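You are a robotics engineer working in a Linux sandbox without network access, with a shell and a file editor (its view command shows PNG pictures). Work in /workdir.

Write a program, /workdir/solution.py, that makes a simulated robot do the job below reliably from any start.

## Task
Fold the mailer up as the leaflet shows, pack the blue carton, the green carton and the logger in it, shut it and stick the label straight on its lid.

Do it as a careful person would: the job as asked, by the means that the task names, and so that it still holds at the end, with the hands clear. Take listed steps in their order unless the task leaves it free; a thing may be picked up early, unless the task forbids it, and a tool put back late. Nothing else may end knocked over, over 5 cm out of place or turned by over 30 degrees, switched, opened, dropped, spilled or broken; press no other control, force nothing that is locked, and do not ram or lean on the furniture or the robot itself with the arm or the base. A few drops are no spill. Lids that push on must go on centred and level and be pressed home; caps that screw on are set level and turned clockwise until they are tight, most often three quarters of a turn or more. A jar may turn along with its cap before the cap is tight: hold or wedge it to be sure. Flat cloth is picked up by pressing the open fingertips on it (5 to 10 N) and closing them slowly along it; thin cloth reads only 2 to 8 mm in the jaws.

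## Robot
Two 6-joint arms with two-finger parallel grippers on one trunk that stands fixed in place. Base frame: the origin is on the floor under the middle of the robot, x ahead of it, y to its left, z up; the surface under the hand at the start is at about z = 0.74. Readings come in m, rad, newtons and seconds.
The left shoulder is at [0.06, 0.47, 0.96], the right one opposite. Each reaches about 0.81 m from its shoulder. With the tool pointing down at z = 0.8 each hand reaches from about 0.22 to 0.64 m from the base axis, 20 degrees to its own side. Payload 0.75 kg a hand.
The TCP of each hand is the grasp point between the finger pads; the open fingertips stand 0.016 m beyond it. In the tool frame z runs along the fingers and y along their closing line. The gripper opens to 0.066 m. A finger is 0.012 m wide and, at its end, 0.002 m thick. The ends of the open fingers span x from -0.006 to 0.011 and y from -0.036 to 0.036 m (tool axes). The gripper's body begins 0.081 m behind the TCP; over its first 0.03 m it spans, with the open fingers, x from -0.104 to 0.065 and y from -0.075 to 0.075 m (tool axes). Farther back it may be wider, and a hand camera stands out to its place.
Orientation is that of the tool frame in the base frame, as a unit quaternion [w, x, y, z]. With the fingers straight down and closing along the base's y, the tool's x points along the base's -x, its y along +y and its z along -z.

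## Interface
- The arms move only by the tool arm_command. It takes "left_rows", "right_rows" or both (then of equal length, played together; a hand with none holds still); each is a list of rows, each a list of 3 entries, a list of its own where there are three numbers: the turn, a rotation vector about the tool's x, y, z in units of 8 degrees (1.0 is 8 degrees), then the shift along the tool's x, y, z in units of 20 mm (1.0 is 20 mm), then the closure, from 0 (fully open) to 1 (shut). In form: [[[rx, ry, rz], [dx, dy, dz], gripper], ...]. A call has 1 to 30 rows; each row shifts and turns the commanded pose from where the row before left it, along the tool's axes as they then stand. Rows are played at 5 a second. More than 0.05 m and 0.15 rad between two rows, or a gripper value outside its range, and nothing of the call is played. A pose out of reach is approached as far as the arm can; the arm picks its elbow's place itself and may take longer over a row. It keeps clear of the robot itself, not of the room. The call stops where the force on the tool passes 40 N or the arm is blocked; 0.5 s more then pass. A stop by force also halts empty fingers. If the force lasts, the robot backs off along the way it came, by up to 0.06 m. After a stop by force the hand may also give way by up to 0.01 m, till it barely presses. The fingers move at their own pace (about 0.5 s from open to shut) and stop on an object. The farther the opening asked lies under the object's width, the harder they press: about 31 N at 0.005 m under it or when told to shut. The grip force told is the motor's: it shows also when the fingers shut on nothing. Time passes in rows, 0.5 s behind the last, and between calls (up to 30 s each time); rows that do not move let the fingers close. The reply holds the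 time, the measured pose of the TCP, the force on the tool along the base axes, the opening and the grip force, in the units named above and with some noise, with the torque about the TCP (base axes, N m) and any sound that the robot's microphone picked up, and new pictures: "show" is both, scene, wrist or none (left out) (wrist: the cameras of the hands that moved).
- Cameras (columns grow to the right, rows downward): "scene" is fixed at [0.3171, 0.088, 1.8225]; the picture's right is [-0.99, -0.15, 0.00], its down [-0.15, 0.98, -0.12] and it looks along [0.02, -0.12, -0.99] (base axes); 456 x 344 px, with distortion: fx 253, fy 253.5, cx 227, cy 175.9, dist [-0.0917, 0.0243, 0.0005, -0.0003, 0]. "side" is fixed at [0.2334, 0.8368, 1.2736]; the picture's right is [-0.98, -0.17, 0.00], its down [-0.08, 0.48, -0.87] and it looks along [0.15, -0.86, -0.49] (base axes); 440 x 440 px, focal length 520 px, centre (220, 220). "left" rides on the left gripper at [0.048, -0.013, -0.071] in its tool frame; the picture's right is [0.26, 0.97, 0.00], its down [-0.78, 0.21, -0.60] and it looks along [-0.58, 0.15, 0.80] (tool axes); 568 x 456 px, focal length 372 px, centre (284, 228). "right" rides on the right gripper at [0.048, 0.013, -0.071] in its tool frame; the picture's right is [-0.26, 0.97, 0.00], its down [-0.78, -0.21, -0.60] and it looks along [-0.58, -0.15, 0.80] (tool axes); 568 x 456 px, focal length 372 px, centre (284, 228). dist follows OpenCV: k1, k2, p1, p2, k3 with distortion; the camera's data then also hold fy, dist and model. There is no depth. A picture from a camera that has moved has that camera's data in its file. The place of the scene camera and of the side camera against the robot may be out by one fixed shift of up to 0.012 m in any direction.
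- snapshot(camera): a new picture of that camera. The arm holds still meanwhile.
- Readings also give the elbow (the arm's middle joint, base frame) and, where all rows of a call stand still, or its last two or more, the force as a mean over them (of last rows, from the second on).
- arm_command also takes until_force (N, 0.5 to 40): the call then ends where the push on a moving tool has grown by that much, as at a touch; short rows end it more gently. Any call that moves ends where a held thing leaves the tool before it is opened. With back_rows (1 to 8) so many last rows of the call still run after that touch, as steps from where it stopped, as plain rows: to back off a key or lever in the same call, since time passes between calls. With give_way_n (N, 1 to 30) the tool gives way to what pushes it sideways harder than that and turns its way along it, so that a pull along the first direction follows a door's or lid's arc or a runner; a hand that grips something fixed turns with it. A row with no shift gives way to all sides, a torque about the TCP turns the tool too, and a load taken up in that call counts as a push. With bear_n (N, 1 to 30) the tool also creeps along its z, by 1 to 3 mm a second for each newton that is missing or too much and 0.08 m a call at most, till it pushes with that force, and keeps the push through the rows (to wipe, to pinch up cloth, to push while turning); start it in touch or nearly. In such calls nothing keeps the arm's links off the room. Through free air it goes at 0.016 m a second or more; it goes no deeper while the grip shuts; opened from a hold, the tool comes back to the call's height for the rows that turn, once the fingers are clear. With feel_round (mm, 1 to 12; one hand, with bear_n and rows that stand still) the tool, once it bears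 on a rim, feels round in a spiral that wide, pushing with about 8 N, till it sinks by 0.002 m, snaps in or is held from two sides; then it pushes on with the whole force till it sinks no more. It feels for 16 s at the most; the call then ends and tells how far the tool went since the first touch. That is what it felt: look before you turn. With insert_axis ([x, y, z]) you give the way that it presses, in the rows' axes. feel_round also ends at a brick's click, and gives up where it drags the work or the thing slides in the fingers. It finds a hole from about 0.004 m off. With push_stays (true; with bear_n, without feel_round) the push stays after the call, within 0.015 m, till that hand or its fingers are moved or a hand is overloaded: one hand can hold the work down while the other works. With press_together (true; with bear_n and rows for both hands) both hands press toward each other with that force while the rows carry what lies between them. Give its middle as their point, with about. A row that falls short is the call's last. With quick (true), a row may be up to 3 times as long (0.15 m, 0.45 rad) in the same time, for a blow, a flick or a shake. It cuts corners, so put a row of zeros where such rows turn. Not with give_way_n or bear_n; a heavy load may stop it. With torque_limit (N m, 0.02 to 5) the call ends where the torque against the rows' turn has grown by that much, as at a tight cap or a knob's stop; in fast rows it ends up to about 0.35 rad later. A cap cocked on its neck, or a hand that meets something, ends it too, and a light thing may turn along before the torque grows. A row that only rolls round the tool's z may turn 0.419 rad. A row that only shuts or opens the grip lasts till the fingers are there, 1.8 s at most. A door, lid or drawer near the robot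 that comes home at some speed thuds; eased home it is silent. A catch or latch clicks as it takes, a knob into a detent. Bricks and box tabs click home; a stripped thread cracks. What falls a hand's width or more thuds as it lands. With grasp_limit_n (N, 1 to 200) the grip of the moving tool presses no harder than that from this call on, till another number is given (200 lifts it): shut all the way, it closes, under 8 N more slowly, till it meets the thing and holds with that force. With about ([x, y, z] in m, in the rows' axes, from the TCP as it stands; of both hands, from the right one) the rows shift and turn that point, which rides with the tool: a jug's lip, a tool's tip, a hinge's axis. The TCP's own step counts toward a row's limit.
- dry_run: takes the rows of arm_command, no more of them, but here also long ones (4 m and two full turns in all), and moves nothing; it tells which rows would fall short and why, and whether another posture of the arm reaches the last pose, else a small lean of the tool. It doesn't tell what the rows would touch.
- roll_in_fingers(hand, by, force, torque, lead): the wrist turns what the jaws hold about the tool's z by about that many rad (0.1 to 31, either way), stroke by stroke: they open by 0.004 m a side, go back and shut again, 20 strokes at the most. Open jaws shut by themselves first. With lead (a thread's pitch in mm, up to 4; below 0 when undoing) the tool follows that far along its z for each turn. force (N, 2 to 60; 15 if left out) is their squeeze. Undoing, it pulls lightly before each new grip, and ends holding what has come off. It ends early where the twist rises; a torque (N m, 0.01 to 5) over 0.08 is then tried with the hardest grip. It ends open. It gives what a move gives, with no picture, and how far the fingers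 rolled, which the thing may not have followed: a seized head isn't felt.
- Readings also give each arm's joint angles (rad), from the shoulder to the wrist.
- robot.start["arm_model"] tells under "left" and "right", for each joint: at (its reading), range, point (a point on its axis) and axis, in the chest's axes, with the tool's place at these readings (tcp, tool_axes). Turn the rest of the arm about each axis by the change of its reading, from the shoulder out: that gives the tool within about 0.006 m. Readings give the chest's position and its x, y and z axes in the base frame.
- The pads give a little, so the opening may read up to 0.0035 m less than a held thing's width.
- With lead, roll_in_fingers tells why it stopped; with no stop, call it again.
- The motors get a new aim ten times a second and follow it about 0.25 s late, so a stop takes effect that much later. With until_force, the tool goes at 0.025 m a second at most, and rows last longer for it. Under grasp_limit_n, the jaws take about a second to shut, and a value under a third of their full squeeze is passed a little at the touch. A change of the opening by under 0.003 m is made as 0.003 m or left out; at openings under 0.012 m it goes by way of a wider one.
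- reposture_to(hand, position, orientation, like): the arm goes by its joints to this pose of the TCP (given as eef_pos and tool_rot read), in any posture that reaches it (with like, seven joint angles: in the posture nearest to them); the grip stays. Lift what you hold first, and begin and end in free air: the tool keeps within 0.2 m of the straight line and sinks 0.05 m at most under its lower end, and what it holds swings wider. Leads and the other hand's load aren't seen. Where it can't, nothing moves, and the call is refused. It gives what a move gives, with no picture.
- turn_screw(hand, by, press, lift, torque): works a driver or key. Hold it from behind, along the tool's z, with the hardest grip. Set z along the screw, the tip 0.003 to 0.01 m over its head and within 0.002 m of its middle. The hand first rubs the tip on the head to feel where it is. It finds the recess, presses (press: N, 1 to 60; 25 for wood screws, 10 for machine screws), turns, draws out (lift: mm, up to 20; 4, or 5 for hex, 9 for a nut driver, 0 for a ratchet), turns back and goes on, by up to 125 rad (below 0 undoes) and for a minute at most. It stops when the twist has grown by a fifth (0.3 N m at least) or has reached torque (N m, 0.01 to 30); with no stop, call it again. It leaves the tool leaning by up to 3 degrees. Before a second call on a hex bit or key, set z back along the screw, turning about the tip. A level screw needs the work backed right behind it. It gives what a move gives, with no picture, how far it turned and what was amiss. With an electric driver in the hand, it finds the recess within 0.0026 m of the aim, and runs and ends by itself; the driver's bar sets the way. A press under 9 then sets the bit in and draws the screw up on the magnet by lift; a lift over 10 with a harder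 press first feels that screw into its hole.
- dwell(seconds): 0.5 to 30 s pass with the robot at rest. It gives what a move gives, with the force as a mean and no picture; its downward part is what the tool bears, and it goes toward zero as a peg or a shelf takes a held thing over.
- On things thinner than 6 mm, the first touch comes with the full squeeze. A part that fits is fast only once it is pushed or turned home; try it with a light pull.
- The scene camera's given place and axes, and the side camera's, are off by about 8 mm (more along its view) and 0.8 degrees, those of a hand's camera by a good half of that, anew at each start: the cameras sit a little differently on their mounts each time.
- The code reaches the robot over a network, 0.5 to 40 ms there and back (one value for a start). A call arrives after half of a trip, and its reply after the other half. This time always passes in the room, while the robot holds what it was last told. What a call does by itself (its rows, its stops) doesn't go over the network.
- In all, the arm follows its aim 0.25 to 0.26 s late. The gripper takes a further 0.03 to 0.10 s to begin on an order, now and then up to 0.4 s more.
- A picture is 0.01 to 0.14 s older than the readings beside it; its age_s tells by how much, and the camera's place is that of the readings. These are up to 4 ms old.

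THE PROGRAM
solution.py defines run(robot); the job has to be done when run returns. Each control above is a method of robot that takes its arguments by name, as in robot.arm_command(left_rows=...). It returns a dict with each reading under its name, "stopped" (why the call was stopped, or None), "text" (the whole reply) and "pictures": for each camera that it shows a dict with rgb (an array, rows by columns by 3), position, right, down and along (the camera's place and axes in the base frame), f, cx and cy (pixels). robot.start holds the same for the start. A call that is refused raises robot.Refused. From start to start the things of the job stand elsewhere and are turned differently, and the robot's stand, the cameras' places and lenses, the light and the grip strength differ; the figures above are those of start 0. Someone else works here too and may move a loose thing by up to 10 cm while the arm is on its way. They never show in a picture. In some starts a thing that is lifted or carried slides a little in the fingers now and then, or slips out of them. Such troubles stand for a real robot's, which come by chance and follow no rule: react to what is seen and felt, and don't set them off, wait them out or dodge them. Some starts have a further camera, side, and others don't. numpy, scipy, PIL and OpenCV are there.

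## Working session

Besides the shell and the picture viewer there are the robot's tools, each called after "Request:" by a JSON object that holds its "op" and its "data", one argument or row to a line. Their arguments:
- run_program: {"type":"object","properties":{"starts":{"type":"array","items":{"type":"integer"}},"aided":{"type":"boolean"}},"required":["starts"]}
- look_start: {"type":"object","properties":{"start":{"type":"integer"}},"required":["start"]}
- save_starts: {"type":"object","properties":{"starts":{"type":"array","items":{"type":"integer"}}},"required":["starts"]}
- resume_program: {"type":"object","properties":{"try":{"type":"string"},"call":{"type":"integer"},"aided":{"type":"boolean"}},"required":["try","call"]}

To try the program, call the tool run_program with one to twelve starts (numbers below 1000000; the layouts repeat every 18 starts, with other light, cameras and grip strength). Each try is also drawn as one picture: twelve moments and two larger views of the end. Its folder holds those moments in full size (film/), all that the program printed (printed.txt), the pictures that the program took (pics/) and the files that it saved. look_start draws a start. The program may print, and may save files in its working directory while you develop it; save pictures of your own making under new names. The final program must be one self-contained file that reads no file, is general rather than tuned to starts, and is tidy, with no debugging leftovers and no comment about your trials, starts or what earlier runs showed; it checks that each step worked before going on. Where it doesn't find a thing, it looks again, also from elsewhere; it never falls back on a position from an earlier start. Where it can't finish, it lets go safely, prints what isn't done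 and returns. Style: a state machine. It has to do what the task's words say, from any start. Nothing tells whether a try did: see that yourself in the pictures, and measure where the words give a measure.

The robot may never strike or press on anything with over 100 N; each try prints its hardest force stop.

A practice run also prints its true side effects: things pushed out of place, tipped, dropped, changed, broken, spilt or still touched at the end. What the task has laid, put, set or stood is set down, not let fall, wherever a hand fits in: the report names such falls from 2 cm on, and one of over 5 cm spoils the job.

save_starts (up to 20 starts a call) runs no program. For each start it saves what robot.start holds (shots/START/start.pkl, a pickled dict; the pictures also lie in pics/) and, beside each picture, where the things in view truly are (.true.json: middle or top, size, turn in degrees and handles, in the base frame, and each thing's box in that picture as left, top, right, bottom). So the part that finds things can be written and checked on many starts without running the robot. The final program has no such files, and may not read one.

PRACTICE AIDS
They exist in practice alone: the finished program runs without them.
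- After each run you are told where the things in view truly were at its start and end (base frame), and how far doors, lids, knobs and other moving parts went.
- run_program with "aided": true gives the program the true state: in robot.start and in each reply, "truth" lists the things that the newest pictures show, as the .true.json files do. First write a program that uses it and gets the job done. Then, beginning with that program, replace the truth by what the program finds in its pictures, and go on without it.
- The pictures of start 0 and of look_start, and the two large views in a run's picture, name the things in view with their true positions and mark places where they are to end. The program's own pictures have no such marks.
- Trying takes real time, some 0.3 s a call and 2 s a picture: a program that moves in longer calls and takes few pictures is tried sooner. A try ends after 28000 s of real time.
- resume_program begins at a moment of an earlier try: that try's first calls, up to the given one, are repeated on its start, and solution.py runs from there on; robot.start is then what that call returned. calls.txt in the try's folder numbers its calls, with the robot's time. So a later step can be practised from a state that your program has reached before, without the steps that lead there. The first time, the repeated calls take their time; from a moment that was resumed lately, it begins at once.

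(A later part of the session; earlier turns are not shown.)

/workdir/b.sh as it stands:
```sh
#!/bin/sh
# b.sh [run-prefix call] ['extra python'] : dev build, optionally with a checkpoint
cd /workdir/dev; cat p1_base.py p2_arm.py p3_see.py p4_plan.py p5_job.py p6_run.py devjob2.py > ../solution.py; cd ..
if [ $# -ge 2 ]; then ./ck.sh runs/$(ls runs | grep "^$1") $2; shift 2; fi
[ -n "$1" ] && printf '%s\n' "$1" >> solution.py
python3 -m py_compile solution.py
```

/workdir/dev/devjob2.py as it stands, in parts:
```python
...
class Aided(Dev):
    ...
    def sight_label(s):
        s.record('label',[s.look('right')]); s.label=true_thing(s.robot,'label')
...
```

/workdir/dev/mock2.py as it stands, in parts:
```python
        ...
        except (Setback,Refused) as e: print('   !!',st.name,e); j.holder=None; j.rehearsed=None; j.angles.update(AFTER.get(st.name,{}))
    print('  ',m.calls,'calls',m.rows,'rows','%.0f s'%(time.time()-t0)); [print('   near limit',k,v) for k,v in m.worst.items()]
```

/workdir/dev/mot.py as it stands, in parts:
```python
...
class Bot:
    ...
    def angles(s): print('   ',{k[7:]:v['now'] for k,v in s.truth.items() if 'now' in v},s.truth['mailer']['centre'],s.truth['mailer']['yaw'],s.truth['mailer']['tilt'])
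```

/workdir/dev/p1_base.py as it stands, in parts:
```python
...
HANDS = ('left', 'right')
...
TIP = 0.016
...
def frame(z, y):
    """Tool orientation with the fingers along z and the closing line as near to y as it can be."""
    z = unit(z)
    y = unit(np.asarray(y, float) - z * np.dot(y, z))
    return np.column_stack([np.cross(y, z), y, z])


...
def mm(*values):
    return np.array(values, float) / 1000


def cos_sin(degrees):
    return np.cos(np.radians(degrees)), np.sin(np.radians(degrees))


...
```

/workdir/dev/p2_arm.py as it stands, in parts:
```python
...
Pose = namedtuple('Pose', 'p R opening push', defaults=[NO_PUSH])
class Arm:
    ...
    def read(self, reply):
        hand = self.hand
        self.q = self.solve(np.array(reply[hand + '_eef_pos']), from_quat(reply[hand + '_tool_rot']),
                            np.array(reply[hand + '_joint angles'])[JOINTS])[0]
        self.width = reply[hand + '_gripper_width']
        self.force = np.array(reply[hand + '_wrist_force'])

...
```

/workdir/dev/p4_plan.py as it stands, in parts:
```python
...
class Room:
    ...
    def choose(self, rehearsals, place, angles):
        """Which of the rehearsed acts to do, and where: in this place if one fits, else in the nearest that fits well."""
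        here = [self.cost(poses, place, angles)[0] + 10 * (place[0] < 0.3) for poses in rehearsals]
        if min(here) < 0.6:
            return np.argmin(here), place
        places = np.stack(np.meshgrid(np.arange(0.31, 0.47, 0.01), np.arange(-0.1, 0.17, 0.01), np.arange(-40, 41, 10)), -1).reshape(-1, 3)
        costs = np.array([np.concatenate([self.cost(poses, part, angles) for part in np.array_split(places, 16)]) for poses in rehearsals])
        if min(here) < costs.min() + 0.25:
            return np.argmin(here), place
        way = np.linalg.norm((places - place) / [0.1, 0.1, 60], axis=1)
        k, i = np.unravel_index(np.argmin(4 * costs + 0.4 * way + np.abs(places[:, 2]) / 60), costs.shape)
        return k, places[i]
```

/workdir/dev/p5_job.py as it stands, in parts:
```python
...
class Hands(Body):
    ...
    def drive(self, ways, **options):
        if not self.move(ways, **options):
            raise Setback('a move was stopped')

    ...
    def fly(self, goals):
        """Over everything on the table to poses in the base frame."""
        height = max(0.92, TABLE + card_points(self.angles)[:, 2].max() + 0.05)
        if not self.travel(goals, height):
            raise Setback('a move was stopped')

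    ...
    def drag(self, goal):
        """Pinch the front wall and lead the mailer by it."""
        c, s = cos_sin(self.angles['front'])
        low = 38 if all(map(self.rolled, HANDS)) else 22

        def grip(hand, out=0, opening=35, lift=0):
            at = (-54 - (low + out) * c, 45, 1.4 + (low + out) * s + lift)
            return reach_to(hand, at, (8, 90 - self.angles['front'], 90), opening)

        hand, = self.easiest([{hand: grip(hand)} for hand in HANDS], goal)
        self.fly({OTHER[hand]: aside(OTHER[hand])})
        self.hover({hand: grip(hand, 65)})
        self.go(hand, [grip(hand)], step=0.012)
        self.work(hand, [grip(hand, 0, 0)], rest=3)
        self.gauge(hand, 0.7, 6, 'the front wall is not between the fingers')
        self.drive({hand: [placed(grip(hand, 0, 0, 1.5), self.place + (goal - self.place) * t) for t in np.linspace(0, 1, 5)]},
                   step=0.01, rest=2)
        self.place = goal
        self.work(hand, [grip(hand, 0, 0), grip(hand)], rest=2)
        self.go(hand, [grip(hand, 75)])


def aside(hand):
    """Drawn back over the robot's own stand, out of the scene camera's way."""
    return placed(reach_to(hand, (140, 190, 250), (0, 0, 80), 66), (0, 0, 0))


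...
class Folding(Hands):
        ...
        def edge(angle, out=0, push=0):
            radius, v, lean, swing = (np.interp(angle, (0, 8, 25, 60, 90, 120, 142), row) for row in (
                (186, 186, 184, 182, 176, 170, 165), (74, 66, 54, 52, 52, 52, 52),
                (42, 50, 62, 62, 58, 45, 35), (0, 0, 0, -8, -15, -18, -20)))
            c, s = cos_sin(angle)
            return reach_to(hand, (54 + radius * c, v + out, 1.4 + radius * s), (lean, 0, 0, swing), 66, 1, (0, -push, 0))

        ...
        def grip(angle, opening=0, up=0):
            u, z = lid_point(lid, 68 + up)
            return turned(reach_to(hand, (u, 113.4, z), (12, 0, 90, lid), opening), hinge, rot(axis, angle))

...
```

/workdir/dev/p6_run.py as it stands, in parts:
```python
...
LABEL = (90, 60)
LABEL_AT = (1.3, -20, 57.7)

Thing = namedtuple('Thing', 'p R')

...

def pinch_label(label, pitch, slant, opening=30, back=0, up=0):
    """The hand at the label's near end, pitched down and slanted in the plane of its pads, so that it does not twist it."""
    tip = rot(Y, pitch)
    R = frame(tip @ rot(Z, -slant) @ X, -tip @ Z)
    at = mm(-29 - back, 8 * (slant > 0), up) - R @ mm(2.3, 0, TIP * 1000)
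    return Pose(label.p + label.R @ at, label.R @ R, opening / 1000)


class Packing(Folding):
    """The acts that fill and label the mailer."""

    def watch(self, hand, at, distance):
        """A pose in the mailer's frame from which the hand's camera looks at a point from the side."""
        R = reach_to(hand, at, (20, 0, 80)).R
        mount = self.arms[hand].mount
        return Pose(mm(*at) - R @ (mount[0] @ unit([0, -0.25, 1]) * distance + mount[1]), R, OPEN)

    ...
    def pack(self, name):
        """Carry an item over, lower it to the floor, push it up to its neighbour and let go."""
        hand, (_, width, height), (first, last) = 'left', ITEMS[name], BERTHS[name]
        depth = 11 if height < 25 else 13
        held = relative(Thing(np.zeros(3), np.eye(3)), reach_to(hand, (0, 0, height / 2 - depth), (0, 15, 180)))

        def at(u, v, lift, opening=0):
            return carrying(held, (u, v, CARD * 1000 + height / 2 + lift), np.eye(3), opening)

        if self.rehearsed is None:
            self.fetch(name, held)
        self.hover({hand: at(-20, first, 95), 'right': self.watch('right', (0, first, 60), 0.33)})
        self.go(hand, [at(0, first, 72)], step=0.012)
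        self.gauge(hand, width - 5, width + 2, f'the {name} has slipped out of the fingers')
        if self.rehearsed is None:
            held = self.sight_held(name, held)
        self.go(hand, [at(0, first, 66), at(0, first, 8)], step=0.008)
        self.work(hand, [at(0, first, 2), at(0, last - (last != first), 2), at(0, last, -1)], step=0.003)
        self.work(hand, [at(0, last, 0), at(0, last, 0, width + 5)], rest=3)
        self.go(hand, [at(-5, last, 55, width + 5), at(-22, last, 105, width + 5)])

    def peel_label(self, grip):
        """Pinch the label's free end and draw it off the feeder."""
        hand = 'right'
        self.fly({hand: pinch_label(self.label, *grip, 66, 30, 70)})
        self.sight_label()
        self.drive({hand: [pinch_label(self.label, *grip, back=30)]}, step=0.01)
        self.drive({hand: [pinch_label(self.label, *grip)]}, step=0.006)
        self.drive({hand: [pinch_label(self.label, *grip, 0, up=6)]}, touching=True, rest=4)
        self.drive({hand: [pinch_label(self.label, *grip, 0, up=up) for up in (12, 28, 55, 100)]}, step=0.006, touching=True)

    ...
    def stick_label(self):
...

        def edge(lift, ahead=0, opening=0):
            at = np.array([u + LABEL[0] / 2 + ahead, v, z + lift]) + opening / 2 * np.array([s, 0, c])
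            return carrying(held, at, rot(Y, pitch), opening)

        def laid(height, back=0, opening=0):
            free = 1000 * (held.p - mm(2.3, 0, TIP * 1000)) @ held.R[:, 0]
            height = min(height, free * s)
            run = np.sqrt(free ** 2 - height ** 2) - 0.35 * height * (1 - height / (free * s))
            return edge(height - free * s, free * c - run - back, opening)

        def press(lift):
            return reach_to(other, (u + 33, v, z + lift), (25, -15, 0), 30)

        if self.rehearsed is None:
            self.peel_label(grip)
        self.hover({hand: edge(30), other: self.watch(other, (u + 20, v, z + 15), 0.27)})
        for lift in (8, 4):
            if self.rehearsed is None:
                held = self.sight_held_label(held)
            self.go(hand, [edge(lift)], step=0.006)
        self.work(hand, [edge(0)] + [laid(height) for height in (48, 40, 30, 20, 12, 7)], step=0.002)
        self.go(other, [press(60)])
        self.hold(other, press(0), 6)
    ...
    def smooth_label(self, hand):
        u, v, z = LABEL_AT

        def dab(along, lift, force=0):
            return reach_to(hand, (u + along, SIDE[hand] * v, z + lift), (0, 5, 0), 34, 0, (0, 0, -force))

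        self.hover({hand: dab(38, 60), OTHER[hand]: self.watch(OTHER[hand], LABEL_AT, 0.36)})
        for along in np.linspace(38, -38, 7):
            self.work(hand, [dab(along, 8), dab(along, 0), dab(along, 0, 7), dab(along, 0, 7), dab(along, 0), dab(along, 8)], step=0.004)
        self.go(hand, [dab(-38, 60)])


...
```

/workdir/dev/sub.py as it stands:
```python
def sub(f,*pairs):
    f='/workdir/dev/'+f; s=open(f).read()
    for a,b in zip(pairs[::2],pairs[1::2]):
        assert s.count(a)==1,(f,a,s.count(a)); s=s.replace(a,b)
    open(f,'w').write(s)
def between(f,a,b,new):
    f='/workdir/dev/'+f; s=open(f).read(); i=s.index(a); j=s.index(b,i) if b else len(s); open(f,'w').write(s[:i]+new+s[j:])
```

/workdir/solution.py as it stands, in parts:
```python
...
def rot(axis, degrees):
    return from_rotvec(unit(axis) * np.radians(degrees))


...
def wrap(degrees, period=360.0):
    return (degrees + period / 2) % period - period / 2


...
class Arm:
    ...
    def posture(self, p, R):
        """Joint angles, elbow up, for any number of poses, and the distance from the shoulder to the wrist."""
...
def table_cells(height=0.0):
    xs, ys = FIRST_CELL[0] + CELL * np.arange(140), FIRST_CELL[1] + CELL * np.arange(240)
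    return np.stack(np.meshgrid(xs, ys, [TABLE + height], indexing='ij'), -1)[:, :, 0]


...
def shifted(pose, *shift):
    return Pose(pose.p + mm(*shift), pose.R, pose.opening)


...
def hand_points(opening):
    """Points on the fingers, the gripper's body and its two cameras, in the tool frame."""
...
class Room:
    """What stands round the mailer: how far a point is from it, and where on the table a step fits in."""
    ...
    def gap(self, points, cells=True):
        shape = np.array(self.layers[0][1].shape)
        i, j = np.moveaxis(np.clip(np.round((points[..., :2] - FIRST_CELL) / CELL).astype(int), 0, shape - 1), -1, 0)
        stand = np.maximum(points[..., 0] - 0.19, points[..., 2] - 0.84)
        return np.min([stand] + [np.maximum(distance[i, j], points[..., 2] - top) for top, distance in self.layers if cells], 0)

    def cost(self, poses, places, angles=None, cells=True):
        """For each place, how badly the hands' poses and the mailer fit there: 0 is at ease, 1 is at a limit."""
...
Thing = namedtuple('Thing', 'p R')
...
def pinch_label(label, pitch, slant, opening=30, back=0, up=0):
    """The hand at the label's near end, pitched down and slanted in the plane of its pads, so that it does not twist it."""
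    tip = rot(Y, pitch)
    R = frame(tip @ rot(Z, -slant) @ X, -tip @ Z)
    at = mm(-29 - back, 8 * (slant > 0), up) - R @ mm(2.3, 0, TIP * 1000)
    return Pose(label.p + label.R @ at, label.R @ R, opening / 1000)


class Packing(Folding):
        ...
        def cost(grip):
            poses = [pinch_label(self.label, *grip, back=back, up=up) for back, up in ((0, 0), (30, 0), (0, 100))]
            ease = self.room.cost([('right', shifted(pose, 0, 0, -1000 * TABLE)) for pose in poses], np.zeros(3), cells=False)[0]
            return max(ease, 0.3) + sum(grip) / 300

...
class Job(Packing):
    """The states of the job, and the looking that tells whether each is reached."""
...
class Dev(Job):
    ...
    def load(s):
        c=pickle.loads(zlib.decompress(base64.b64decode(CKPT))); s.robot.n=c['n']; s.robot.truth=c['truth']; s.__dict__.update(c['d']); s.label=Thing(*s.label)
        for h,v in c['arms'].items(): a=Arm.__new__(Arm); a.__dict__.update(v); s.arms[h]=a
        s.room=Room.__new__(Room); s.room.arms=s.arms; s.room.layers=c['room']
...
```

```bash
cd /workdir; cat > /tmp/t.py <<'EOF'
import runpy,pickle,numpy as np,glob,json
G=runpy.run_path('/workdir/solution.py'); globals().update({k:v for k,v in G.items() if not k.startswith('__')})
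class R_: pass
r=R_(); r.start=pickle.load(open('/workdir/shots/17/start.pkl','rb')); j=Job(r); cells=table_cells(); j.room=Room(j.arms,cells[...,0]>0.7,np.zeros(3))
for n in range(18):
    T={t['name']:t for f in glob.glob(f'/workdir/shots/{n}/pics/*.true.json') for t in json.load(open(f))['things']}
    if 'label' not in T: continue
    L=Thing(np.array(T['label']['centre']),rot(Z,wrap(T['label']['yaw']+90,180))); out=[]
    for flip in (0,180):
        best=[]
        for pitch in (45,55,65):
            for slant in (-30,-15,0,15,30,45):
                poses=[pinch_label(L,pitch,slant,back=b,up=u) for b,u in ((0,0),(30,0),(0,100))]
                poses=[p._replace(R=p.R@rot(Z,flip)) for p in poses]
                c=j.room.cost([('right',shifted(p,0,0,-740)) for p in poses],np.zeros(3),cells=False)[0]
                best.append((round(max(c,0.3)+(pitch+abs(slant))/300,2),round(c,2),pitch,slant))
        out.append(str([float(x) for x in min(best)]).ljust(30))
    print(n,L.p[:2],wrap(T['label']['yaw']+90,180),*out)
EOF
python3 /tmp/t.py
```

```text
0 [ 0.4 -0.3] 20.0 [0.53, 0.0, 55.0, 15.0]        [0.53, 0.18, 55.0, 15.0]      
1 [ 0.3 -0.4] 18.0 [1.41, 1.15, 65.0, 15.0]       [1.34, 1.03, 65.0, -30.0]     
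2 [ 0.4 -0.3] 24.0 [0.5, 0.11, 45.0, 15.0]        [0.5, 0.02, 45.0, -15.0]      
3 [ 0.5 -0.4] 15.0 [0.5, 0.07, 45.0, 15.0]        [0.5, 0.0, 45.0, -15.0]       
4 [ 0.3 -0.3] -14.0 [0.52, 0.19, 65.0, 0.0]        [1.36, 1.12, 55.0, 15.0]      
5 [ 0.3 -0.4] 29.0 [0.83, 0.6, 55.0, -15.0]       [0.57, 0.0, 65.0, -15.0]      
6 [ 0.4 -0.3] 10.0 [0.53, 0.0, 55.0, 15.0]        [0.58, 0.0, 55.0, -30.0]      
7 [ 0.4 -0.4] 15.0 [0.57, 0.04, 65.0, 15.0]       [0.58, 0.08, 55.0, -30.0]     
8 [ 0.3 -0.3] 1.0 [1.35, 1.14, 65.0, 0.0]        [1.37, 1.15, 65.0, 0.0]       
9 [ 0.4 -0.3] -28.0 [0.52, 0.0, 65.0, 0.0]         [0.62, 0.37, 45.0, 30.0]      
10 [ 0.3 -0.3] 15.0 [0.92, 0.65, 65.0, 15.0]       [0.73, 0.41, 65.0, -30.0]     
11 [ 0.4 -0.4] 9.0 [0.53, 0.0, 55.0, 15.0]        [0.53, 0.29, 55.0, 15.0]      
12 [ 0.4 -0.3] -11.0 [0.48, 0.0, 55.0, 0.0]         [0.73, 0.53, 45.0, 15.0]      
13 [ 0.4 -0.3] -7.0 [0.52, 0.0, 65.0, 0.0]         [1.34, 1.03, 65.0, -30.0]     
14 [ 0.4 -0.3] -29.0 [0.45, 0.08, 45.0, 0.0]        [0.5, 0.06, 45.0, 15.0]       
15 [ 0.3 -0.4] 1.0 [1.14, 0.92, 65.0, 0.0]        [1.55, 1.28, 65.0, 15.0]      
16 [ 0.4 -0.4] 3.0 [0.57, 0.04, 65.0, 15.0]       [0.74, 0.42, 65.0, -30.0]     
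17 [ 0.4 -0.3] 7.0 [0.57, 0.04, 65.0, 15.0]       [0.62, 0.28, 65.0, -30.0]     
```

```bash
cd /workdir; cat > /tmp/t.py <<'EOF'
import runpy,pickle,numpy as np,glob,json
G=runpy.run_path('/workdir/solution.py'); globals().update({k:v for k,v in G.items() if not k.startswith('__')})
class R_: pass
r=R_(); r.start=pickle.load(open('/workdir/shots/17/start.pkl','rb')); j=Job(r); cells=table_cells(); j.room=Room(j.arms,cells[...,0]>0.7,np.zeros(3)); a=j.arms['right']
for n in (1,8,15,10,17):
    T={t['name']:t for f in glob.glob(f'/workdir/shots/{n}/pics/*.true.json') for t in json.load(open(f))['things']}
    L=Thing(np.array(T['label']['centre']),rot(Z,wrap(T['label']['yaw']+90,180))); best=[]
    for flip in (0,180):
        for pitch in (30,35,40,45,50,55,60,65):
            for slant in range(-90,91,15):
                poses=[pinch_label(L,pitch,slant,back=b,up=u) for b,u in ((0,0),(22,0),(0,50),(0,100))]
                poses=[p._replace(R=p.R@rot(Z,flip)) for p in poses]
                c=j.room.cost([('right',shifted(p,0,0,-740)) for p in poses],np.zeros(3),cells=False)[0]
                q,sp=a.posture(np.array([p.p for p in poses]),np.array([p.R for p in poses])); pts=np.vstack([hand_points(0.03)@p.R.T+p.p for p in poses])
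                best.append((round(max(c,0.3)+(pitch+abs(slant)/3)/300,2),round(c,2),flip,pitch,slant,round(j.room.gap(pts,False).min()*1000),round(pts[:,2].min()*1000),np.round(sp*1000),np.round(q[:,4]*100),np.round(q[0]*10)))
    print(n,L.p[:2]*1000,wrap(T['label']['yaw']+90,180))
    for b in sorted(best,key=lambda b:b[0])[:4]: print('   ',*b)
EOF
python3 /tmp/t.py
```

```text
1 [ 306. -380.] 18.0
    0.5 0.0 180 30 -90 26 734 [341. 327. 323. 313.] [167. 164. 174. 182.] [-4.  9. 21.  8. 17. -9.]
    0.52 0.15 0 35 -90 18 743 [341. 327. 323. 313.] [167. 164. 174. 182.] [-4.  9. 21.  8. 17. 23.]
    0.52 0.0 180 35 -90 27 734 [341. 327. 323. 313.] [167. 164. 174. 182.] [-4.  9. 21.  8. 17. -8.]
    0.53 0.0 0 40 -90 24 746 [341. 327. 323. 313.] [167. 164. 174. 182.] [-4.  8. 21.  8. 17. 24.]
8 [ 293. -310.] 1.0
    0.82 0.6 0 65 0 11 808 [202. 191. 220. 247.] [45. 49. 64. 84.] [10. -1. 27. -9.  5.  2.]
    0.96 0.76 0 60 0 9 806 [191. 181. 208. 234.] [49. 53. 64. 83.] [ 10.  -1.  27. -11.   5.   5.]
    1.15 0.91 0 65 15 6 807 [255. 246. 269. 290.] [ 78.  80.  94. 111.] [11.  1. 25. -8.  8.  2.]
    1.37 1.15 180 65 0 11 808 [202. 191. 220. 247.] [45. 49. 64. 84.] [ 10.  -1.  27.  -9.   5. -30.]
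15 [ 301. -357.] 1.0
    1.01 0.8 0 65 0 15 808 [173. 158. 194. 224.] [36. 40. 58. 80.] [ 8. -2. 28. -9.  4.  0.]
    1.15 0.91 0 65 15 6 807 [220. 208. 235. 259.] [ 70.  73.  88. 106.] [10. -0. 26. -8.  7.  1.]
    1.32 1.12 0 60 0 9 806 [159. 145. 179. 209.] [39. 44. 56. 77.] [  8.  -2.  28. -13.   4.   4.]
    1.34 1.14 180 60 0 9 806 [159. 145. 179. 209.] [39. 44. 56. 77.] [  8.  -2.  28. -13.   4. -27.]
10 [ 335. -298.] 15.0
    0.48 0.03 0 30 -75 20 754 [282. 264. 265. 257.] [145. 143. 148. 153.] [-2.  7. 24. 13. 15. 21.]
    0.48 0.0 180 30 -75 26 747 [282. 264. 265. 257.] [145. 143. 148. 153.] [ -2.   7.  24.  13.  15. -10.]
    0.5 0.18 0 30 -90 17 741 [336. 318. 318. 307.] [162. 160. 166. 172.] [-1.  8. 22. 12. 16. 22.]
    0.5 0.0 0 35 -75 26 758 [282. 264. 267. 260.] [144. 142. 147. 152.] [-2.  7. 24. 13. 14. 22.]
17 [ 359. -316.] 7.0
    0.48 0.03 0 30 -75 20 754 [278. 260. 262. 254.] [145. 143. 147. 150.] [-2.  7. 24. 14. 14. 21.]
    0.48 0.0 180 30 -75 33 747 [278. 260. 262. 254.] [145. 143. 147. 150.] [ -2.   7.  24.  14.  14. -10.]
    0.5 0.0 0 30 -90 23 741 [334. 315. 316. 304.] [161. 159. 165. 169.] [-2.  8. 22. 12. 16. 22.]
    0.5 0.0 0 35 -75 30 758 [279. 260. 263. 256.] [143. 142. 145. 149.] [-2.  7. 24. 14. 14. 22.]
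```

```bash
cd /workdir; cat > /tmp/t.py <<'EOF'
import runpy,pickle,numpy as np,glob,json
G=runpy.run_path('/workdir/solution.py'); globals().update({k:v for k,v in G.items() if not k.startswith('__')})
class R_: pass
r=R_(); r.start=pickle.load(open('/workdir/shots/17/start.pkl','rb')); j=Job(r); cells=table_cells(); j.room=Room(j.arms,cells[...,0]>0.7,np.zeros(3)); a=j.arms['right']
print([(p,s) for s in (0,12) for p in (55,62,68,74,80)])
for n in range(18):
    T={t['name']:t for f in glob.glob(f'/workdir/shots/{n}/pics/*.true.json') for t in json.load(open(f))['things']}
    L=Thing(np.array(T['label']['centre']),rot(Z,wrap(T['label']['yaw']+90,180))); out=[]
    for slant in (0,12):
        for pitch in (55,62,68,74,80):
            poses=[pinch_label(L,pitch,slant,back=b,up=u) for b,u in ((0,5),(-5,0),(0,25),(0,50),(0,100))]
            q,sp=a.posture(np.array([p.p for p in poses]),np.array([p.R for p in poses])); pts=np.vstack([hand_points(0.05)@p.R.T+p.p for p in poses])
            out.append('%3d/%3d/%2d'%(sp.min()*1000,q[:,4].min()*100,min(99,j.room.gap(pts,False).min()*1000)))
    print('%2d'%n,'%3d %4d %3d'%(*L.p[:2]*1000,wrap(T['label']['yaw']+90,180)),*out)
EOF
python3 /tmp/t.py; grep -rl "efused" runs/*/printed.txt | head; grep -rh -A1 "efused" runs/*/printed.txt | cut -c1-400 | head
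```

```text
[(55, 0), (62, 0), (68, 0), (74, 0), (80, 0), (55, 12), (62, 12), (68, 12), (74, 12), (80, 12)]
 0 395 -325  20 215/  6/40 240/ 10/52 262/ 26/61 284/ 41/72 307/ 56/79 229/ 39/34 252/ 38/45 273/ 44/53 294/ 54/63 315/ 65/72
 1 306 -380  18 115/  6/ 1 141/  5/ 7 163/ 20/14 186/ 34/22 208/ 48/30 133/ 47/-3 155/ 41/ 3 175/ 43/ 8 196/ 49/15 217/ 58/22
 2 416 -320  24 236/  1/55 260/ 11/70 282/ 28/78 305/ 44/87 327/ 59/97 243/ 32/46 266/ 32/61 287/ 40/68 309/ 52/76 330/ 65/85
 3 451 -387  15 249/  5/80 273/ 13/90 295/ 30/99 318/ 46/99 340/ 61/99 253/ 28/76 276/ 30/85 298/ 39/95 319/ 52/99 341/ 65/99
 4 337 -311 -14 239/ 62/11 249/ 56/25 260/ 54/36 273/ 56/43 286/ 62/48 289/ 85/12 298/ 82/26 307/ 82/35 317/ 83/43 328/ 87/52
 5 350 -379  29 160/ 21/16 184/ 16/25 205/ 24/36 227/ 37/47 249/ 51/57 151/ 19/ 8 175/ 19/16 197/ 26/27 219/ 38/38 241/ 51/44
 6 390 -273  10 251/ 32/38 272/ 30/49 291/ 38/60 311/ 49/67 331/ 62/75 285/ 60/34 303/ 60/45 320/ 64/53 338/ 71/63 357/ 80/72
 7 378 -356  15 189/  9/33 214/  9/42 236/ 24/48 258/ 39/54 281/ 53/62 206/ 42/24 229/ 40/39 249/ 44/44 270/ 53/50 291/ 64/57
 8 293 -310   1 182/ 53/-3 196/ 46/ 6 210/ 44/14 226/ 48/22 242/ 55/28 230/ 76/-4 241/ 72/ 0 252/ 71/ 8 265/ 73/15 279/ 77/22
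 9 361 -253 -28 336/ 85/33 340/ 79/38 344/ 76/43 350/ 75/52 356/ 77/61 389/109/39 392/105/50 395/104/56 400/104/62 405/105/70
10 335 -298  15 188/ 31/11 210/ 24/25 230/ 30/34 251/ 41/39 272/ 54/44 221/ 57/ 3 240/ 54/16 257/ 57/27 275/ 63/35 294/ 71/40
11 404 -356   9 216/ 16/48 240/ 15/56 261/ 28/66 283/ 42/78 305/ 57/89 238/ 46/46 260/ 45/56 279/ 50/63 299/ 59/72 320/ 69/81
12 388 -255 -11 306/ 62/38 318/ 59/49 330/ 60/61 342/ 64/69 356/ 71/77 355/ 88/42 365/ 87/54 375/ 88/63 386/ 92/74 398/ 97/82
13 353 -304  -7 237/ 53/16 251/ 48/26 265/ 48/36 280/ 53/47 296/ 61/57 284/ 78/18 296/ 76/28 307/ 76/38 320/ 79/46 334/ 84/53
14 392 -294 -29 323/ 77/52 329/ 72/59 336/ 70/66 344/ 71/78 353/ 74/88 375/102/60 380/ 99/73 386/ 98/82 393/ 99/91 401/102/99
15 301 -357   1 147/ 45/ 1 165/ 36/ 6 183/ 36/14 201/ 42/22 220/ 51/30 191/ 68/ 0 205/ 64/ 5 219/ 63/11 234/ 66/15 250/ 71/22
16 363 -378   3 176/ 26/25 199/ 20/30 220/ 27/41 241/ 39/48 263/ 52/57 207/ 54/24 226/ 51/31 244/ 54/38 263/ 60/44 283/ 68/52
17 359 -316   7 204/ 34/19 225/ 28/29 244/ 33/36 264/ 44/47 285/ 56/57 240/ 60/21 258/ 58/26 274/ 60/32 292/ 66/41 310/ 74/48
runs/035_start17/printed.txt
runs/036_start17/printed.txt
Refused: row 21 steps farther than a row can; nothing moved
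--
Refused: row 21 steps farther than a row can; nothing moved
```

```bash
cd /workdir; python3 - <<'EOF'
exec(open('/workdir/dev/sub.py').read())
between('p6_run.py','def pinch_label','class Packing','''def pinch_label(label, lifted, opening, back=0, up=0):
    """The hand with one pad behind the label's free end, which it has bent up by that many degrees."""
    c, s = cos_sin(lifted)
    pads = rot(Y, PINCH)
    R = frame(pads @ X, -pads @ Z)
    end = mm(OVERHANG * (1 - c) - LABEL[0] / 2 - back, 0, OVERHANG * s + up)
    return Pose(label.p + label.R @ (end - R @ mm(2.3, opening / 2, TIP * 1000 - BITE)), label.R @ R, opening / 1000)


''')
between('p6_run.py','    def peel_label','        def edge(lift','''    def peel_label(self):
        """Bend the label's free end up with one finger, close the other on it and draw it off the feeder."""
        hand = 'right'
        self.fly({hand: pinch_label(self.label, 0, 66, 14, 60)})
        self.sight_label()
        pinch = partial(pinch_label, self.label)
        self.drive({hand: [pinch(0, 62, 14, 20), pinch(0, 62, 14), pinch(0, 62, 5)]}, step=0.008)
        self.drive({hand: [pinch(0, 62), pinch(8, 60, -2), pinch(20, 54, -2), pinch(35, 40, -1), pinch(50, 22), pinch(62, 8), pinch(62, 0)]},
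                   step=0.003, touching=True, rest=4)
        self.drive({hand: [pinch(62, 0, 0, up) for up in (10, 25, 50, 105)]}, step=0.006, touching=True)

    def stick_label(self):
        """Set the label's far edge on the lid, lay the rest down, and draw the finger out from under it."""
        hand, other, pitch, free = 'right', 'left', 48, LABEL[0] - BITE
        (u, v, z), (c, s) = LABEL_AT, cos_sin(pitch)
        held = Thing(mm(2.3, 0, TIP * 1000 + free), frame(X, -Z).T)

''')
sub('p6_run.py',"self.peel_label(grip)","self.peel_label()","LABEL_AT = (1.3, -20, 57.7)\n","LABEL_AT = (1.3, -20, 57.7)\nOVERHANG, BITE, PINCH = 24, 13, 74      # label's free end, how much of it the pads take, and their pitch\n",
"            free = 1000 * (held.p - mm(2.3, 0, TIP * 1000)) @ held.R[:, 0]\n            height = min(height, free * s)\n","",
"(20, 0, 80)).R","(30, 0, 88)).R","(0, first, 60), 0.33)","(0, -20, 40), 0.38)","LABEL_AT, 0.36)","LABEL_AT, 0.34)")
sub('p5_job.py',"low = 38 if all(map(self.rolled, HANDS)) else 22","low = 39 if all(map(self.rolled, HANDS)) else 33","(8, 90 - self.angles['front'], 90), opening)","(8, (90 - self.angles['front']) / 2, 90), opening)","grip(hand, 65)","grip(hand, 55)","grip(hand, 75)","grip(hand, 60)")
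EOF
./b.sh; (python3 dev/mock2.py 17 7 8 9 10 11 > /tmp/a.txt 2>&1 &  python3 dev/mock2.py 12 13 14 15 16 1 > /tmp/b.txt 2>&1; wait); cat /tmp/a.txt /tmp/b.txt | sed 's/ [sd]:[a-z ]*\[/[/g; s/  */ /g; s/near limit//'
```

```text
start 17 [340. 48. 0.]
[37 5 0][ 37 5 -20][33 7 20][33 8 10][42 4 0][45 4 10][45 -2 0][41 10 10][35 0 0][39 12 0][41 7 0] 377 calls 3855 rows 18 s
start 7 [339. -3. 8.]
[37 -1 0][ 37 -1 -20][ 38 -1 -40][31 -1 0][37 -5 0][36 1 10][46 0 20][46 -6 0][46 6 0][44 8 0][36 -1 0][ 40 -10 -10][41 6 0] 395 calls 4088 rows 20 s
  ('raise the back wall', 'left', 'room') 0.001
  ('fold the left back ear in', 'left', 'room') 0.001
  ('shut the lid', 'hands') 0.018
start 8 [273. 53. -31.]
[32 4 0][37 4 0][39 7 10][37 7 30][37 6 20][42 4 0][44 4 0][42 2 0][ 46 1 -10][46 1 10][43 4 0][42 6 0][36 -1 0][39 12 0][41 7 0] 404 calls 4078 rows 21 s
start 9 [372. 25. -12.]
[37 5 0][ 34 8 -10][37 8 0][39 11 0][33 14 10][31 12 0][43 6 0][45 10 10][39 4 0][ 45 0 -10][46 8 20][46 8 0][45 9 0][39 -3 0][ 40 -6 -20][41 6 0] 416 calls 4331 rows 22 s
  ('pry the tuck flap', 'hands') 0.007
  ('raise the back wall', 'left', 'room') 0.001
  ('fold the left back ear in', 'left', 'room') -0.001
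  ('roll the left inner wall in', 'right', 'room') 0.001
  ('shut the lid', 'hands') 0.013
start 10 [258. 22. 15.]
[32 2 0][32 6 0][37 6 0][39 7 10][37 7 30][31 0 0][ 36 1 -10][37 8 0][42 8 10][40 3 0][ 45 0 -10][46 1 10][43 4 0][42 6 0][36 -1 0][39 12 0][41 7 0] 421 calls 4237 rows 23 s
  ('raise the back wall', 'left', 'room') 0.002
  ('fold the left back ear in', 'left', 'room') 0.001
  ('roll the left inner wall in', 'right', 'room') 0.001
start 11 [320. -10. -17.]
[32 -1 0][37 -1 0][ 37 -1 -20][ 33 -7 -20][31 -7 0][37 -6 0][44 1 0][46 6 0][45 -1 0][46 6 0][44 8 0][36 -1 0][ 40 -10 -10][41 6 0] 400 calls 4127 rows 21 s
  ('raise the back wall', 'left', 'room') 0.001
  ('raise the back wall', 'hands') 0.011
  ('fold the left front ear in', 'hands') 0.013
  ('fold the left front ear in', 'left', 'room') 0.001
  ('shut the lid', 'hands') 0.018
start 12 [333. 111. 1.]
[32 8 0][37 8 0][39 11 0][33 14 10][31 12 0][43 6 0][43 9 0][44 8 20][42 2 0][ 45 0 -10][35 13 10][32 2 0][39 12 0][41 7 0] 402 calls 4135 rows 21 s
  ('pry the tuck flap', 'hands') 0.007
  ('raise the back wall', 'left', 'room') 0.001
  ('fold the left back ear in', 'left', 'room') -0.001
  ('roll the left inner wall in', 'right', 'room') 0.001
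start 13 [385. 16. 34.]
[38 2 40][31 0 0][39 -1 0][41 4 0][46 4 10][45 -3 0][41 10 10][35 0 0][39 12 0][41 7 0] 370 calls 3749 rows 17 s
  ('pry the front wall', 'left', 'room') 0.005
  ('raise the back wall', 'left', 'room') 0.001
  ('fold the left back ear in', 'left', 'room') 0.001
start 14 [339. 22. 21.]
[34 1 0][34 3 0][37 3 0][ 37 3 -20][ 38 0 -40][31 0 0][ 35 0 -10][44 4 0][46 5 20][46 -2 0][37 11 10][32 2 0][39 12 0][41 7 0] 398 calls 4124 rows 21 s
  ('raise the back wall', 'left', 'room') 0.001
  ('fold the left back ear in', 'left', 'room') 0.001
start 15 [280. -17. 16.]
[32 -2 0][37 -2 0][ 37 -2 -20][ 36 -5 -30][37 -5 0][41 -2 0][45 1 0][ 46 1 -10][46 6 0][44 8 0][36 -1 0][39 12 0][41 7 0] 391 calls 4019 rows 20 s
  ('pry the right side flap', 'right', 'room') 0.005
start 16 [319. -8. -12.]
[32 -1 0][37 -1 0][ 39 -7 -10][ 34 -9 -20][31 -8 0][37 -8 0][41 -2 0][38 3 0][37 -3 0][46 -6 0][46 6 0][44 8 0][36 -1 0][39 12 0][41 7 0] 404 calls 4156 rows 22 s
  ('raise the back wall', 'left', 'room') 0.0
  ('raise the back wall', 'hands') 0.012
  ('fold the left front ear in', 'hands') 0.013
  ('fold the left front ear in', 'left', 'room') 0.001
start 1 [327. 29. -38.]
[33 3 0][37 3 0][ 37 3 -20][ 33 -7 -20][37 -6 0][42 -4 0][44 0 0][46 -6 0][46 -1 10][43 4 0][42 6 0][36 -1 0][39 12 0][41 7 0] 396 calls 4055 rows 20 s
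```

```bash
cd /workdir; python3 - <<'EOF'
exec(open('/workdir/dev/sub.py').read())
sub('p4_plan.py',"np.arange(0.31, 0.47, 0.01)","np.arange(0.32, 0.47, 0.01)","(place[0] < 0.3)","(place[0] < 0.31)")
sub('p5_job.py',"opening=35, lift=0","opening=30, lift=0","(140, 190, 250)","(145, 235, 250)")
EOF
./b.sh
(python3 dev/mock2.py 7 9 > /tmp/a.txt 2>&1 &  python3 dev/mock2.py 12 11 > /tmp/b.txt 2>&1; wait); cat /tmp/a.txt /tmp/b.txt | sed 's/ [sd]:[a-z ]*\[/[/g; s/  */ /g; s/near limit//'
```

```text
start 7 [339. -3. 8.]
[37 -1 0][ 37 -1 -20][ 38 -1 -40][ 33 -1 -10][38 -3 0][37 1 10][46 0 20][46 -6 0][46 6 0][44 8 0][36 -1 0][ 40 -10 -10][41 6 0] 395 calls 4101 rows 21 s
  ('shut the lid', 'hands') 0.018
start 9 [372. 25. -12.]
[37 5 0][ 34 8 -10][37 8 0][39 11 0][33 14 10][ 32 8 -10][42 4 0][43 7 0][45 10 10][39 4 0][ 45 0 -10][46 8 20][46 8 0][45 9 0][39 -3 0][ 40 -6 -20][41 6 0] 424 calls 4390 rows 23 s
  ('pry the tuck flap', 'hands') 0.015
  ('roll the left inner wall in', 'right', 'room') 0.001
  ('shut the lid', 'hands') 0.013
start 12 [333. 111. 1.]
[32 8 0][37 8 0][39 11 0][33 14 10][ 32 8 -10][42 4 0][42 9 0][44 8 20][42 2 0][ 45 0 -10][35 13 10][32 2 0][39 12 0][41 7 0] 402 calls 4149 rows 22 s
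  ('pry the tuck flap', 'hands') 0.015
  ('roll the left inner wall in', 'right', 'room') 0.001
start 11 [320. -10. -17.]
[32 -1 0][37 -1 0][ 37 -1 -20][ 33 -7 -20][ 33 0 -10][38 -3 0][44 1 0][46 6 0][45 -1 0][46 6 0][44 8 0][36 -1 0][ 40 -10 -10][41 6 0] 400 calls 4142 rows 21 s
  ('shut the lid', 'hands') 0.018
```

Request:
{"op": "run_program", "data": {
  "starts": [17],
  "aided": true
}}

```text
start 17: the program ran to its end; ended at 1179 s after 655 calls; force stops 0; side effects: none; picture: runs/066_start17/film.png
truly, at the start (base frame, m): mailer middle [0.34, 0.048, 0.741], turned -90.0 degrees; blue carton middle [0.439, 0.474, 0.763], turned -26.0 degrees; mailer inside top [0.344, 0.048, 0.743], turned -90.0 degrees; green carton middle [0.406, 0.407, 0.758], turned -26.0 degrees; logger middle [0.374, 0.342, 0.757], turned -26.0 degrees; label middle [0.359, -0.316, 0.815], turned -83.0 degrees; mailer front wall middle [0.258, 0.048, 0.741], turned to -0.0 degrees (shut 90.0, open 0.0); mailer right front ear middle [0.26, -0.068, 0.741], turned to -0.0 degrees (shut 90.0, open 0.0); mailer right outer wall middle [0.34, -0.075, 0.741], turned to -0.0 degrees (shut 90.0, open 0.0); mailer right wall top middle [0.34, -0.106, 0.741], turned to 0.0 degrees (shut 90.0, open 0.0); mailer back wall middle [0.421, 0.049, 0.741], turned to -0.0 degrees (shut 90.0, open 0.0); mailer right inner wall middle [0.34, -0.136, 0.741], turned to 0.0 degrees (shut 90.0, open 0.0); mailer right back ear middle [0.42, -0.067, 0.741], turned to 0.0 degrees (shut 90.0, open 0.0); mailer left front ear middle [0.259, 0.164, 0.741], turned to -0.0 degrees (shut 90.0, open 0.0); mailer left outer wall middle [0.339, 0.172, 0.741], turned to -0.0 degrees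 (shut 90.0, open 0.0); mailer left wall top middle [0.339, 0.203, 0.741], turned to 0.0 degrees (shut 90.0, open 0.0)
truly, at the end (base frame, m): mailer middle [0.41, 0.056, 0.741], turned -89.0 degrees; blue carton middle [0.409, 0.094, 0.758], turned -179.0 degrees; mailer inside top [0.414, 0.056, 0.743], turned -89.0 degrees; green carton middle [0.413, 0.045, 0.753], turned -178.0 degrees; logger middle [0.414, -0.002, 0.752], turned -178.0 degrees; label middle [0.316, 0.028, 0.769], turned -80.0 degrees; mailer right wall top middle [0.412, -0.036, 0.797], turned to 86.7 degrees (shut 90.0, open 0.0); mailer left wall top middle [0.409, 0.149, 0.797], turned to 82.3 degrees (shut 90.0, open 0.0); mailer right front ear middle [0.381, -0.037, 0.768], turned to 89.5 degrees (shut 90.0, open 0.0); mailer right lid wing middle [0.412, -0.029, 0.774], turned to 88.1 degrees (shut 90.0, open 0.0); mailer right outer wall middle [0.412, -0.04, 0.769], turned to 89.5 degrees (shut 90.0, open 0.0); mailer left front ear middle [0.378, 0.148, 0.768], turned to 89.5 degrees (shut 90.0, open 0.0); mailer right inner wall middle [0.412, -0.033, 0.77], turned to 93.2 degrees (shut 90.0, open 0.0); mailer left lid wing middle [0.409, 0.141, 0.774], turned to 88.9 degrees (shut 90.0, open 0.0); mailer left outer wall middle [0.408, 0.152, 0.769], turned to 89.5 degrees (shut 90.0, open 0.0); mailer left inner wall middle [0.409, 0.145, 0.77], turned to 96.8 degrees (shut 90.0, open 0.0)
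truly, parts that move: mailer front wall turns from 90 (shut) to 0 (open) degrees: -0 at the start, -0 to 133 on the way, 89.4 at the end; mailer right front ear turns from 90 (shut) to 0 (open) degrees: -0 at the start, -0 to 136.4 on the way, 89.5 at the end; mailer right outer wall turns from 90 (shut) to 0 (open) degrees: -0 at the start, -1.8 to 90.5 on the way, 89.5 at the end; mailer right wall top turns from 90 (shut) to 0 (open) degrees: 0 at the start, -5.4 to 98.1 on the way, 86.7 at the end; mailer back wall turns from 90 (shut) to 0 (open) degrees: -0 at the start, -0.4 to 91.2 on the way, 91 at the end; mailer right inner wall turns from 90 (shut) to 0 (open) degrees: 0 at the start, 0 to 111.7 on the way, 93.2 at the end; mailer right back ear turns from 90 (shut) to 0 (open) degrees: 0 at the start, -1.3 to 140.1 on the way, 89.5 at the end; mailer left front ear turns from 90 (shut) to 0 (open) degrees: -0 at the start, -0.1 to 140.6 on the way, 89.5 at the end

  [279] Rbe=87 Ro=44 Ri=16 | [441.  41.  12.] 
279 raise the left side wall
  drag [440. -10.   0.]
  [292]  | [441.  -6.   3.] 
  [307] Lo=84 Li=16 Rbe=82 | [442.  -5.   3.] 
307 roll the left inner wall in
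  drag [450. -10. -10.]
  [320] Lo=44 | [453.  -5.  -8.] 
  [338] front=89 back=88 Lbe=90 Lfe=90 Lo=90 Lt=76 Li=102 Rbe=112 Rfe=84 | [453.  -7.  -7.] 
338 lock the left side wall
   > 343 heard: click, click
  [348] front=87 Lt=82 Li=97 | [452.  -6.  -7.] 
348 roll the right inner wall in
  drag [460.  50.  10.]
  [361] Rfe=82 | [462.  53.  12.] 
  [378] Rbe=90 Rfe=90 Ro=90 Rt=78 Ri=101 | [465.  55.  13.] 
378 lock the right side wall
   > 383 heard: click, click
  [388] front=89 Rt=86 Ri=94 | [464.  53.  13.] 
388 pack the logger
  drag [450.  60.   0.]
  [401]  | [450.  61.   1.] 
  held logger [-1.1  1.2  1.5] tilt 0
  [424]  | [450.  61.   1.] 
  in logger [ -0.7 -38.   12. ] 0 tilt 0
424 pack the green carton
  held green carton [-3.7  1.1  1.2] tilt 0
  [447]  | [451.  61.   1.] 
  in green carton [  2.8 -11.1  13. ] 1 tilt 0
447 pack the blue carton
  held blue carton [-6.1  0.9  0.3] tilt 0
  [470]  | [451.  61.   1.] 
  in blue carton [-0.3 38.  18. ] 0 tilt 0
470 fold the left wing in
  drag [440.  80.   0.]
  [483]  | [439.  81.   1.] 
  [500] tuck=-3 Lw=86 | [438.  81.   1.] 
500 fold the right wing in
  drag [380. -20.   0.]
  [513]  | [383. -19.   1.] 
  [530] Rw=86 | [383. -19.   1.] 
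530 bend the tuck flap
  drag [370. -40.   0.]
  [543]  | [372. -39.   1.] 
  by right
  [559] lid=-10 tuck=52 | [373. -39.   2.] 
559 shut the lid
  drag [400. -90. -10.]
  [572]  | [404. -87.  -9.] 
  by right
  [588] lid=91 tuck=88 Lw=89 Rw=89 | [404. -88.  -8.] 
588 stick the label on
  slide [410.  60.   0.]
  [600]  | [408.  59.   1.] 
  label [0.405, 0.039, 0.875] -90.0 67 [0.847, 0.903]
  believed edge [452.7  40.9 824.3]
  label [0.405, 0.039, 0.856] -90.0 67 [0.828, 0.884]
  believed edge [453.2  41.4 805.6]
  [627] back=91 | [409.  58.   1.] 
  label [0.317, 0.029, 0.77] -78.0 38 [0.74, 0.8]
  believed edge [455.4  39.1 826.5]
  label [0.317, 0.029, 0.77] -78.0 38 [0.74, 0.8]
  believed edge [456.5  39.6 805.5]
  [655]  | [410.  56.   1.] 
Traceback (most recent call last):
  File "solution.py", line 1539, in run
    if state.name not in SKIP: job.achieve(state)
                               ~~~~~~~~~~~^^^^^^^
  File "solution.py", line 1445, in achieve
    raise Trouble(state.name)
<run_path>.Trouble: stick the label on

calls 655 real 1604 s
```

```bash
cd /workdir; head -60 runs/066_start17/printed.txt; ls runs/066_start17/pics | wc -l; du -sh runs/066_start17; tail -3 runs/066_start17/calls.txt | cut -c1-200
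```

```text
survey [-0.6  0.7 -0.4] [339.4  48.7  -0.4]
  [30]  | [340.  48.   0.] 
30 pry the left side flap
  [45] Li=13 | [343.  57.   0.] 
45 pry the right side flap
  [60] Ri=17 | [344.  64.   0.] 
60 pry the front wall
  slide [370.  60.   0.]
  [71]  | [370.  62.  -1.] 
  by left
  [86] front=19 | [378.  59.  -1.] 
86 raise the front wall
  slide [400.  60.  10.]
  [97]  | [399.  64.   9.] 
  by right
  [112] front=77 | [402.  63.  10.] 
112 pry the tuck flap
  drag [340.  90.  20.]
  [125]  | [340.  89.  19.] 
  by left
  [139] tuck=12 | [332.  83.  20.] 
139 raise the back wall
  by left
  [163] back=77 tuck=14 Ri=12 | [337.  84.  17.] 
163 fold the left back ear in
  drag [420.  40.   0.]
  [176] back=74 | [419.  41.   0.] 
  [191] back=70 Lbe=77 | [420.  42.   0.] 
191 fold the left front ear in
  [206] front=74 Lfe=80 | [422.  44.   0.] 
206 fold the right back ear in
  [221] Rbe=38 Rw=-7 | [429.  45.   1.] 
  [236] Rbe=82 | [430.  44.   1.] 
236 fold the right front ear in
  [251] front=76 back=69 Rfe=78 | [431.  43.   1.] 
251 raise the right side wall
  drag [440.  40.  10.]
  [264]  | [440.  42.  12.] 
  [279] Rbe=87 Ro=44 Ri=16 | [441.  41.  12.] 
279 raise the left side wall
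  drag [440. -10.   0.]
  [292]  | [441.  -6.   3.] 
  [307] Lo=84 Li=16 Rbe=82 | [442.  -5.   3.] 
307 roll the left inner wall in
  drag [450. -10. -10.]
  [320] Lo=44 | [453.  -5.  -8.] 
  [338] front=89 back=88 Lbe=90 Lfe=90 Lo=90 Lt=76 Li=102 Rbe=112 Rfe=84 | [453.  -7.  -7.] 
338 lock the left side wall
   > 343 heard: click, click
  [348] front=87 Lt=82 Li=97 | [452.  -6.  -7.] 
348 roll the right inner wall in
  drag [460.  50.  10.]
  [361] Rfe=82 | [462.  53.  12.] 
  [378] Rbe=90 Rfe=90 Ro=90 Rt=78 Ri=101 | [465.  55.  13.] 
378 lock the right side wall
   > 383 heard: click, click
  [388] front=89 Rt=86 Ri=94 | [464.  53.  13.] 
388 pack the logger
  drag [450.  60.   0.]
  [401]  | [450.  61.   1.] 
484
95M	runs/066_start17
653 1179.4 s snapshot
654 1179.4 s snapshot
655 1179.4 s snapshot
```

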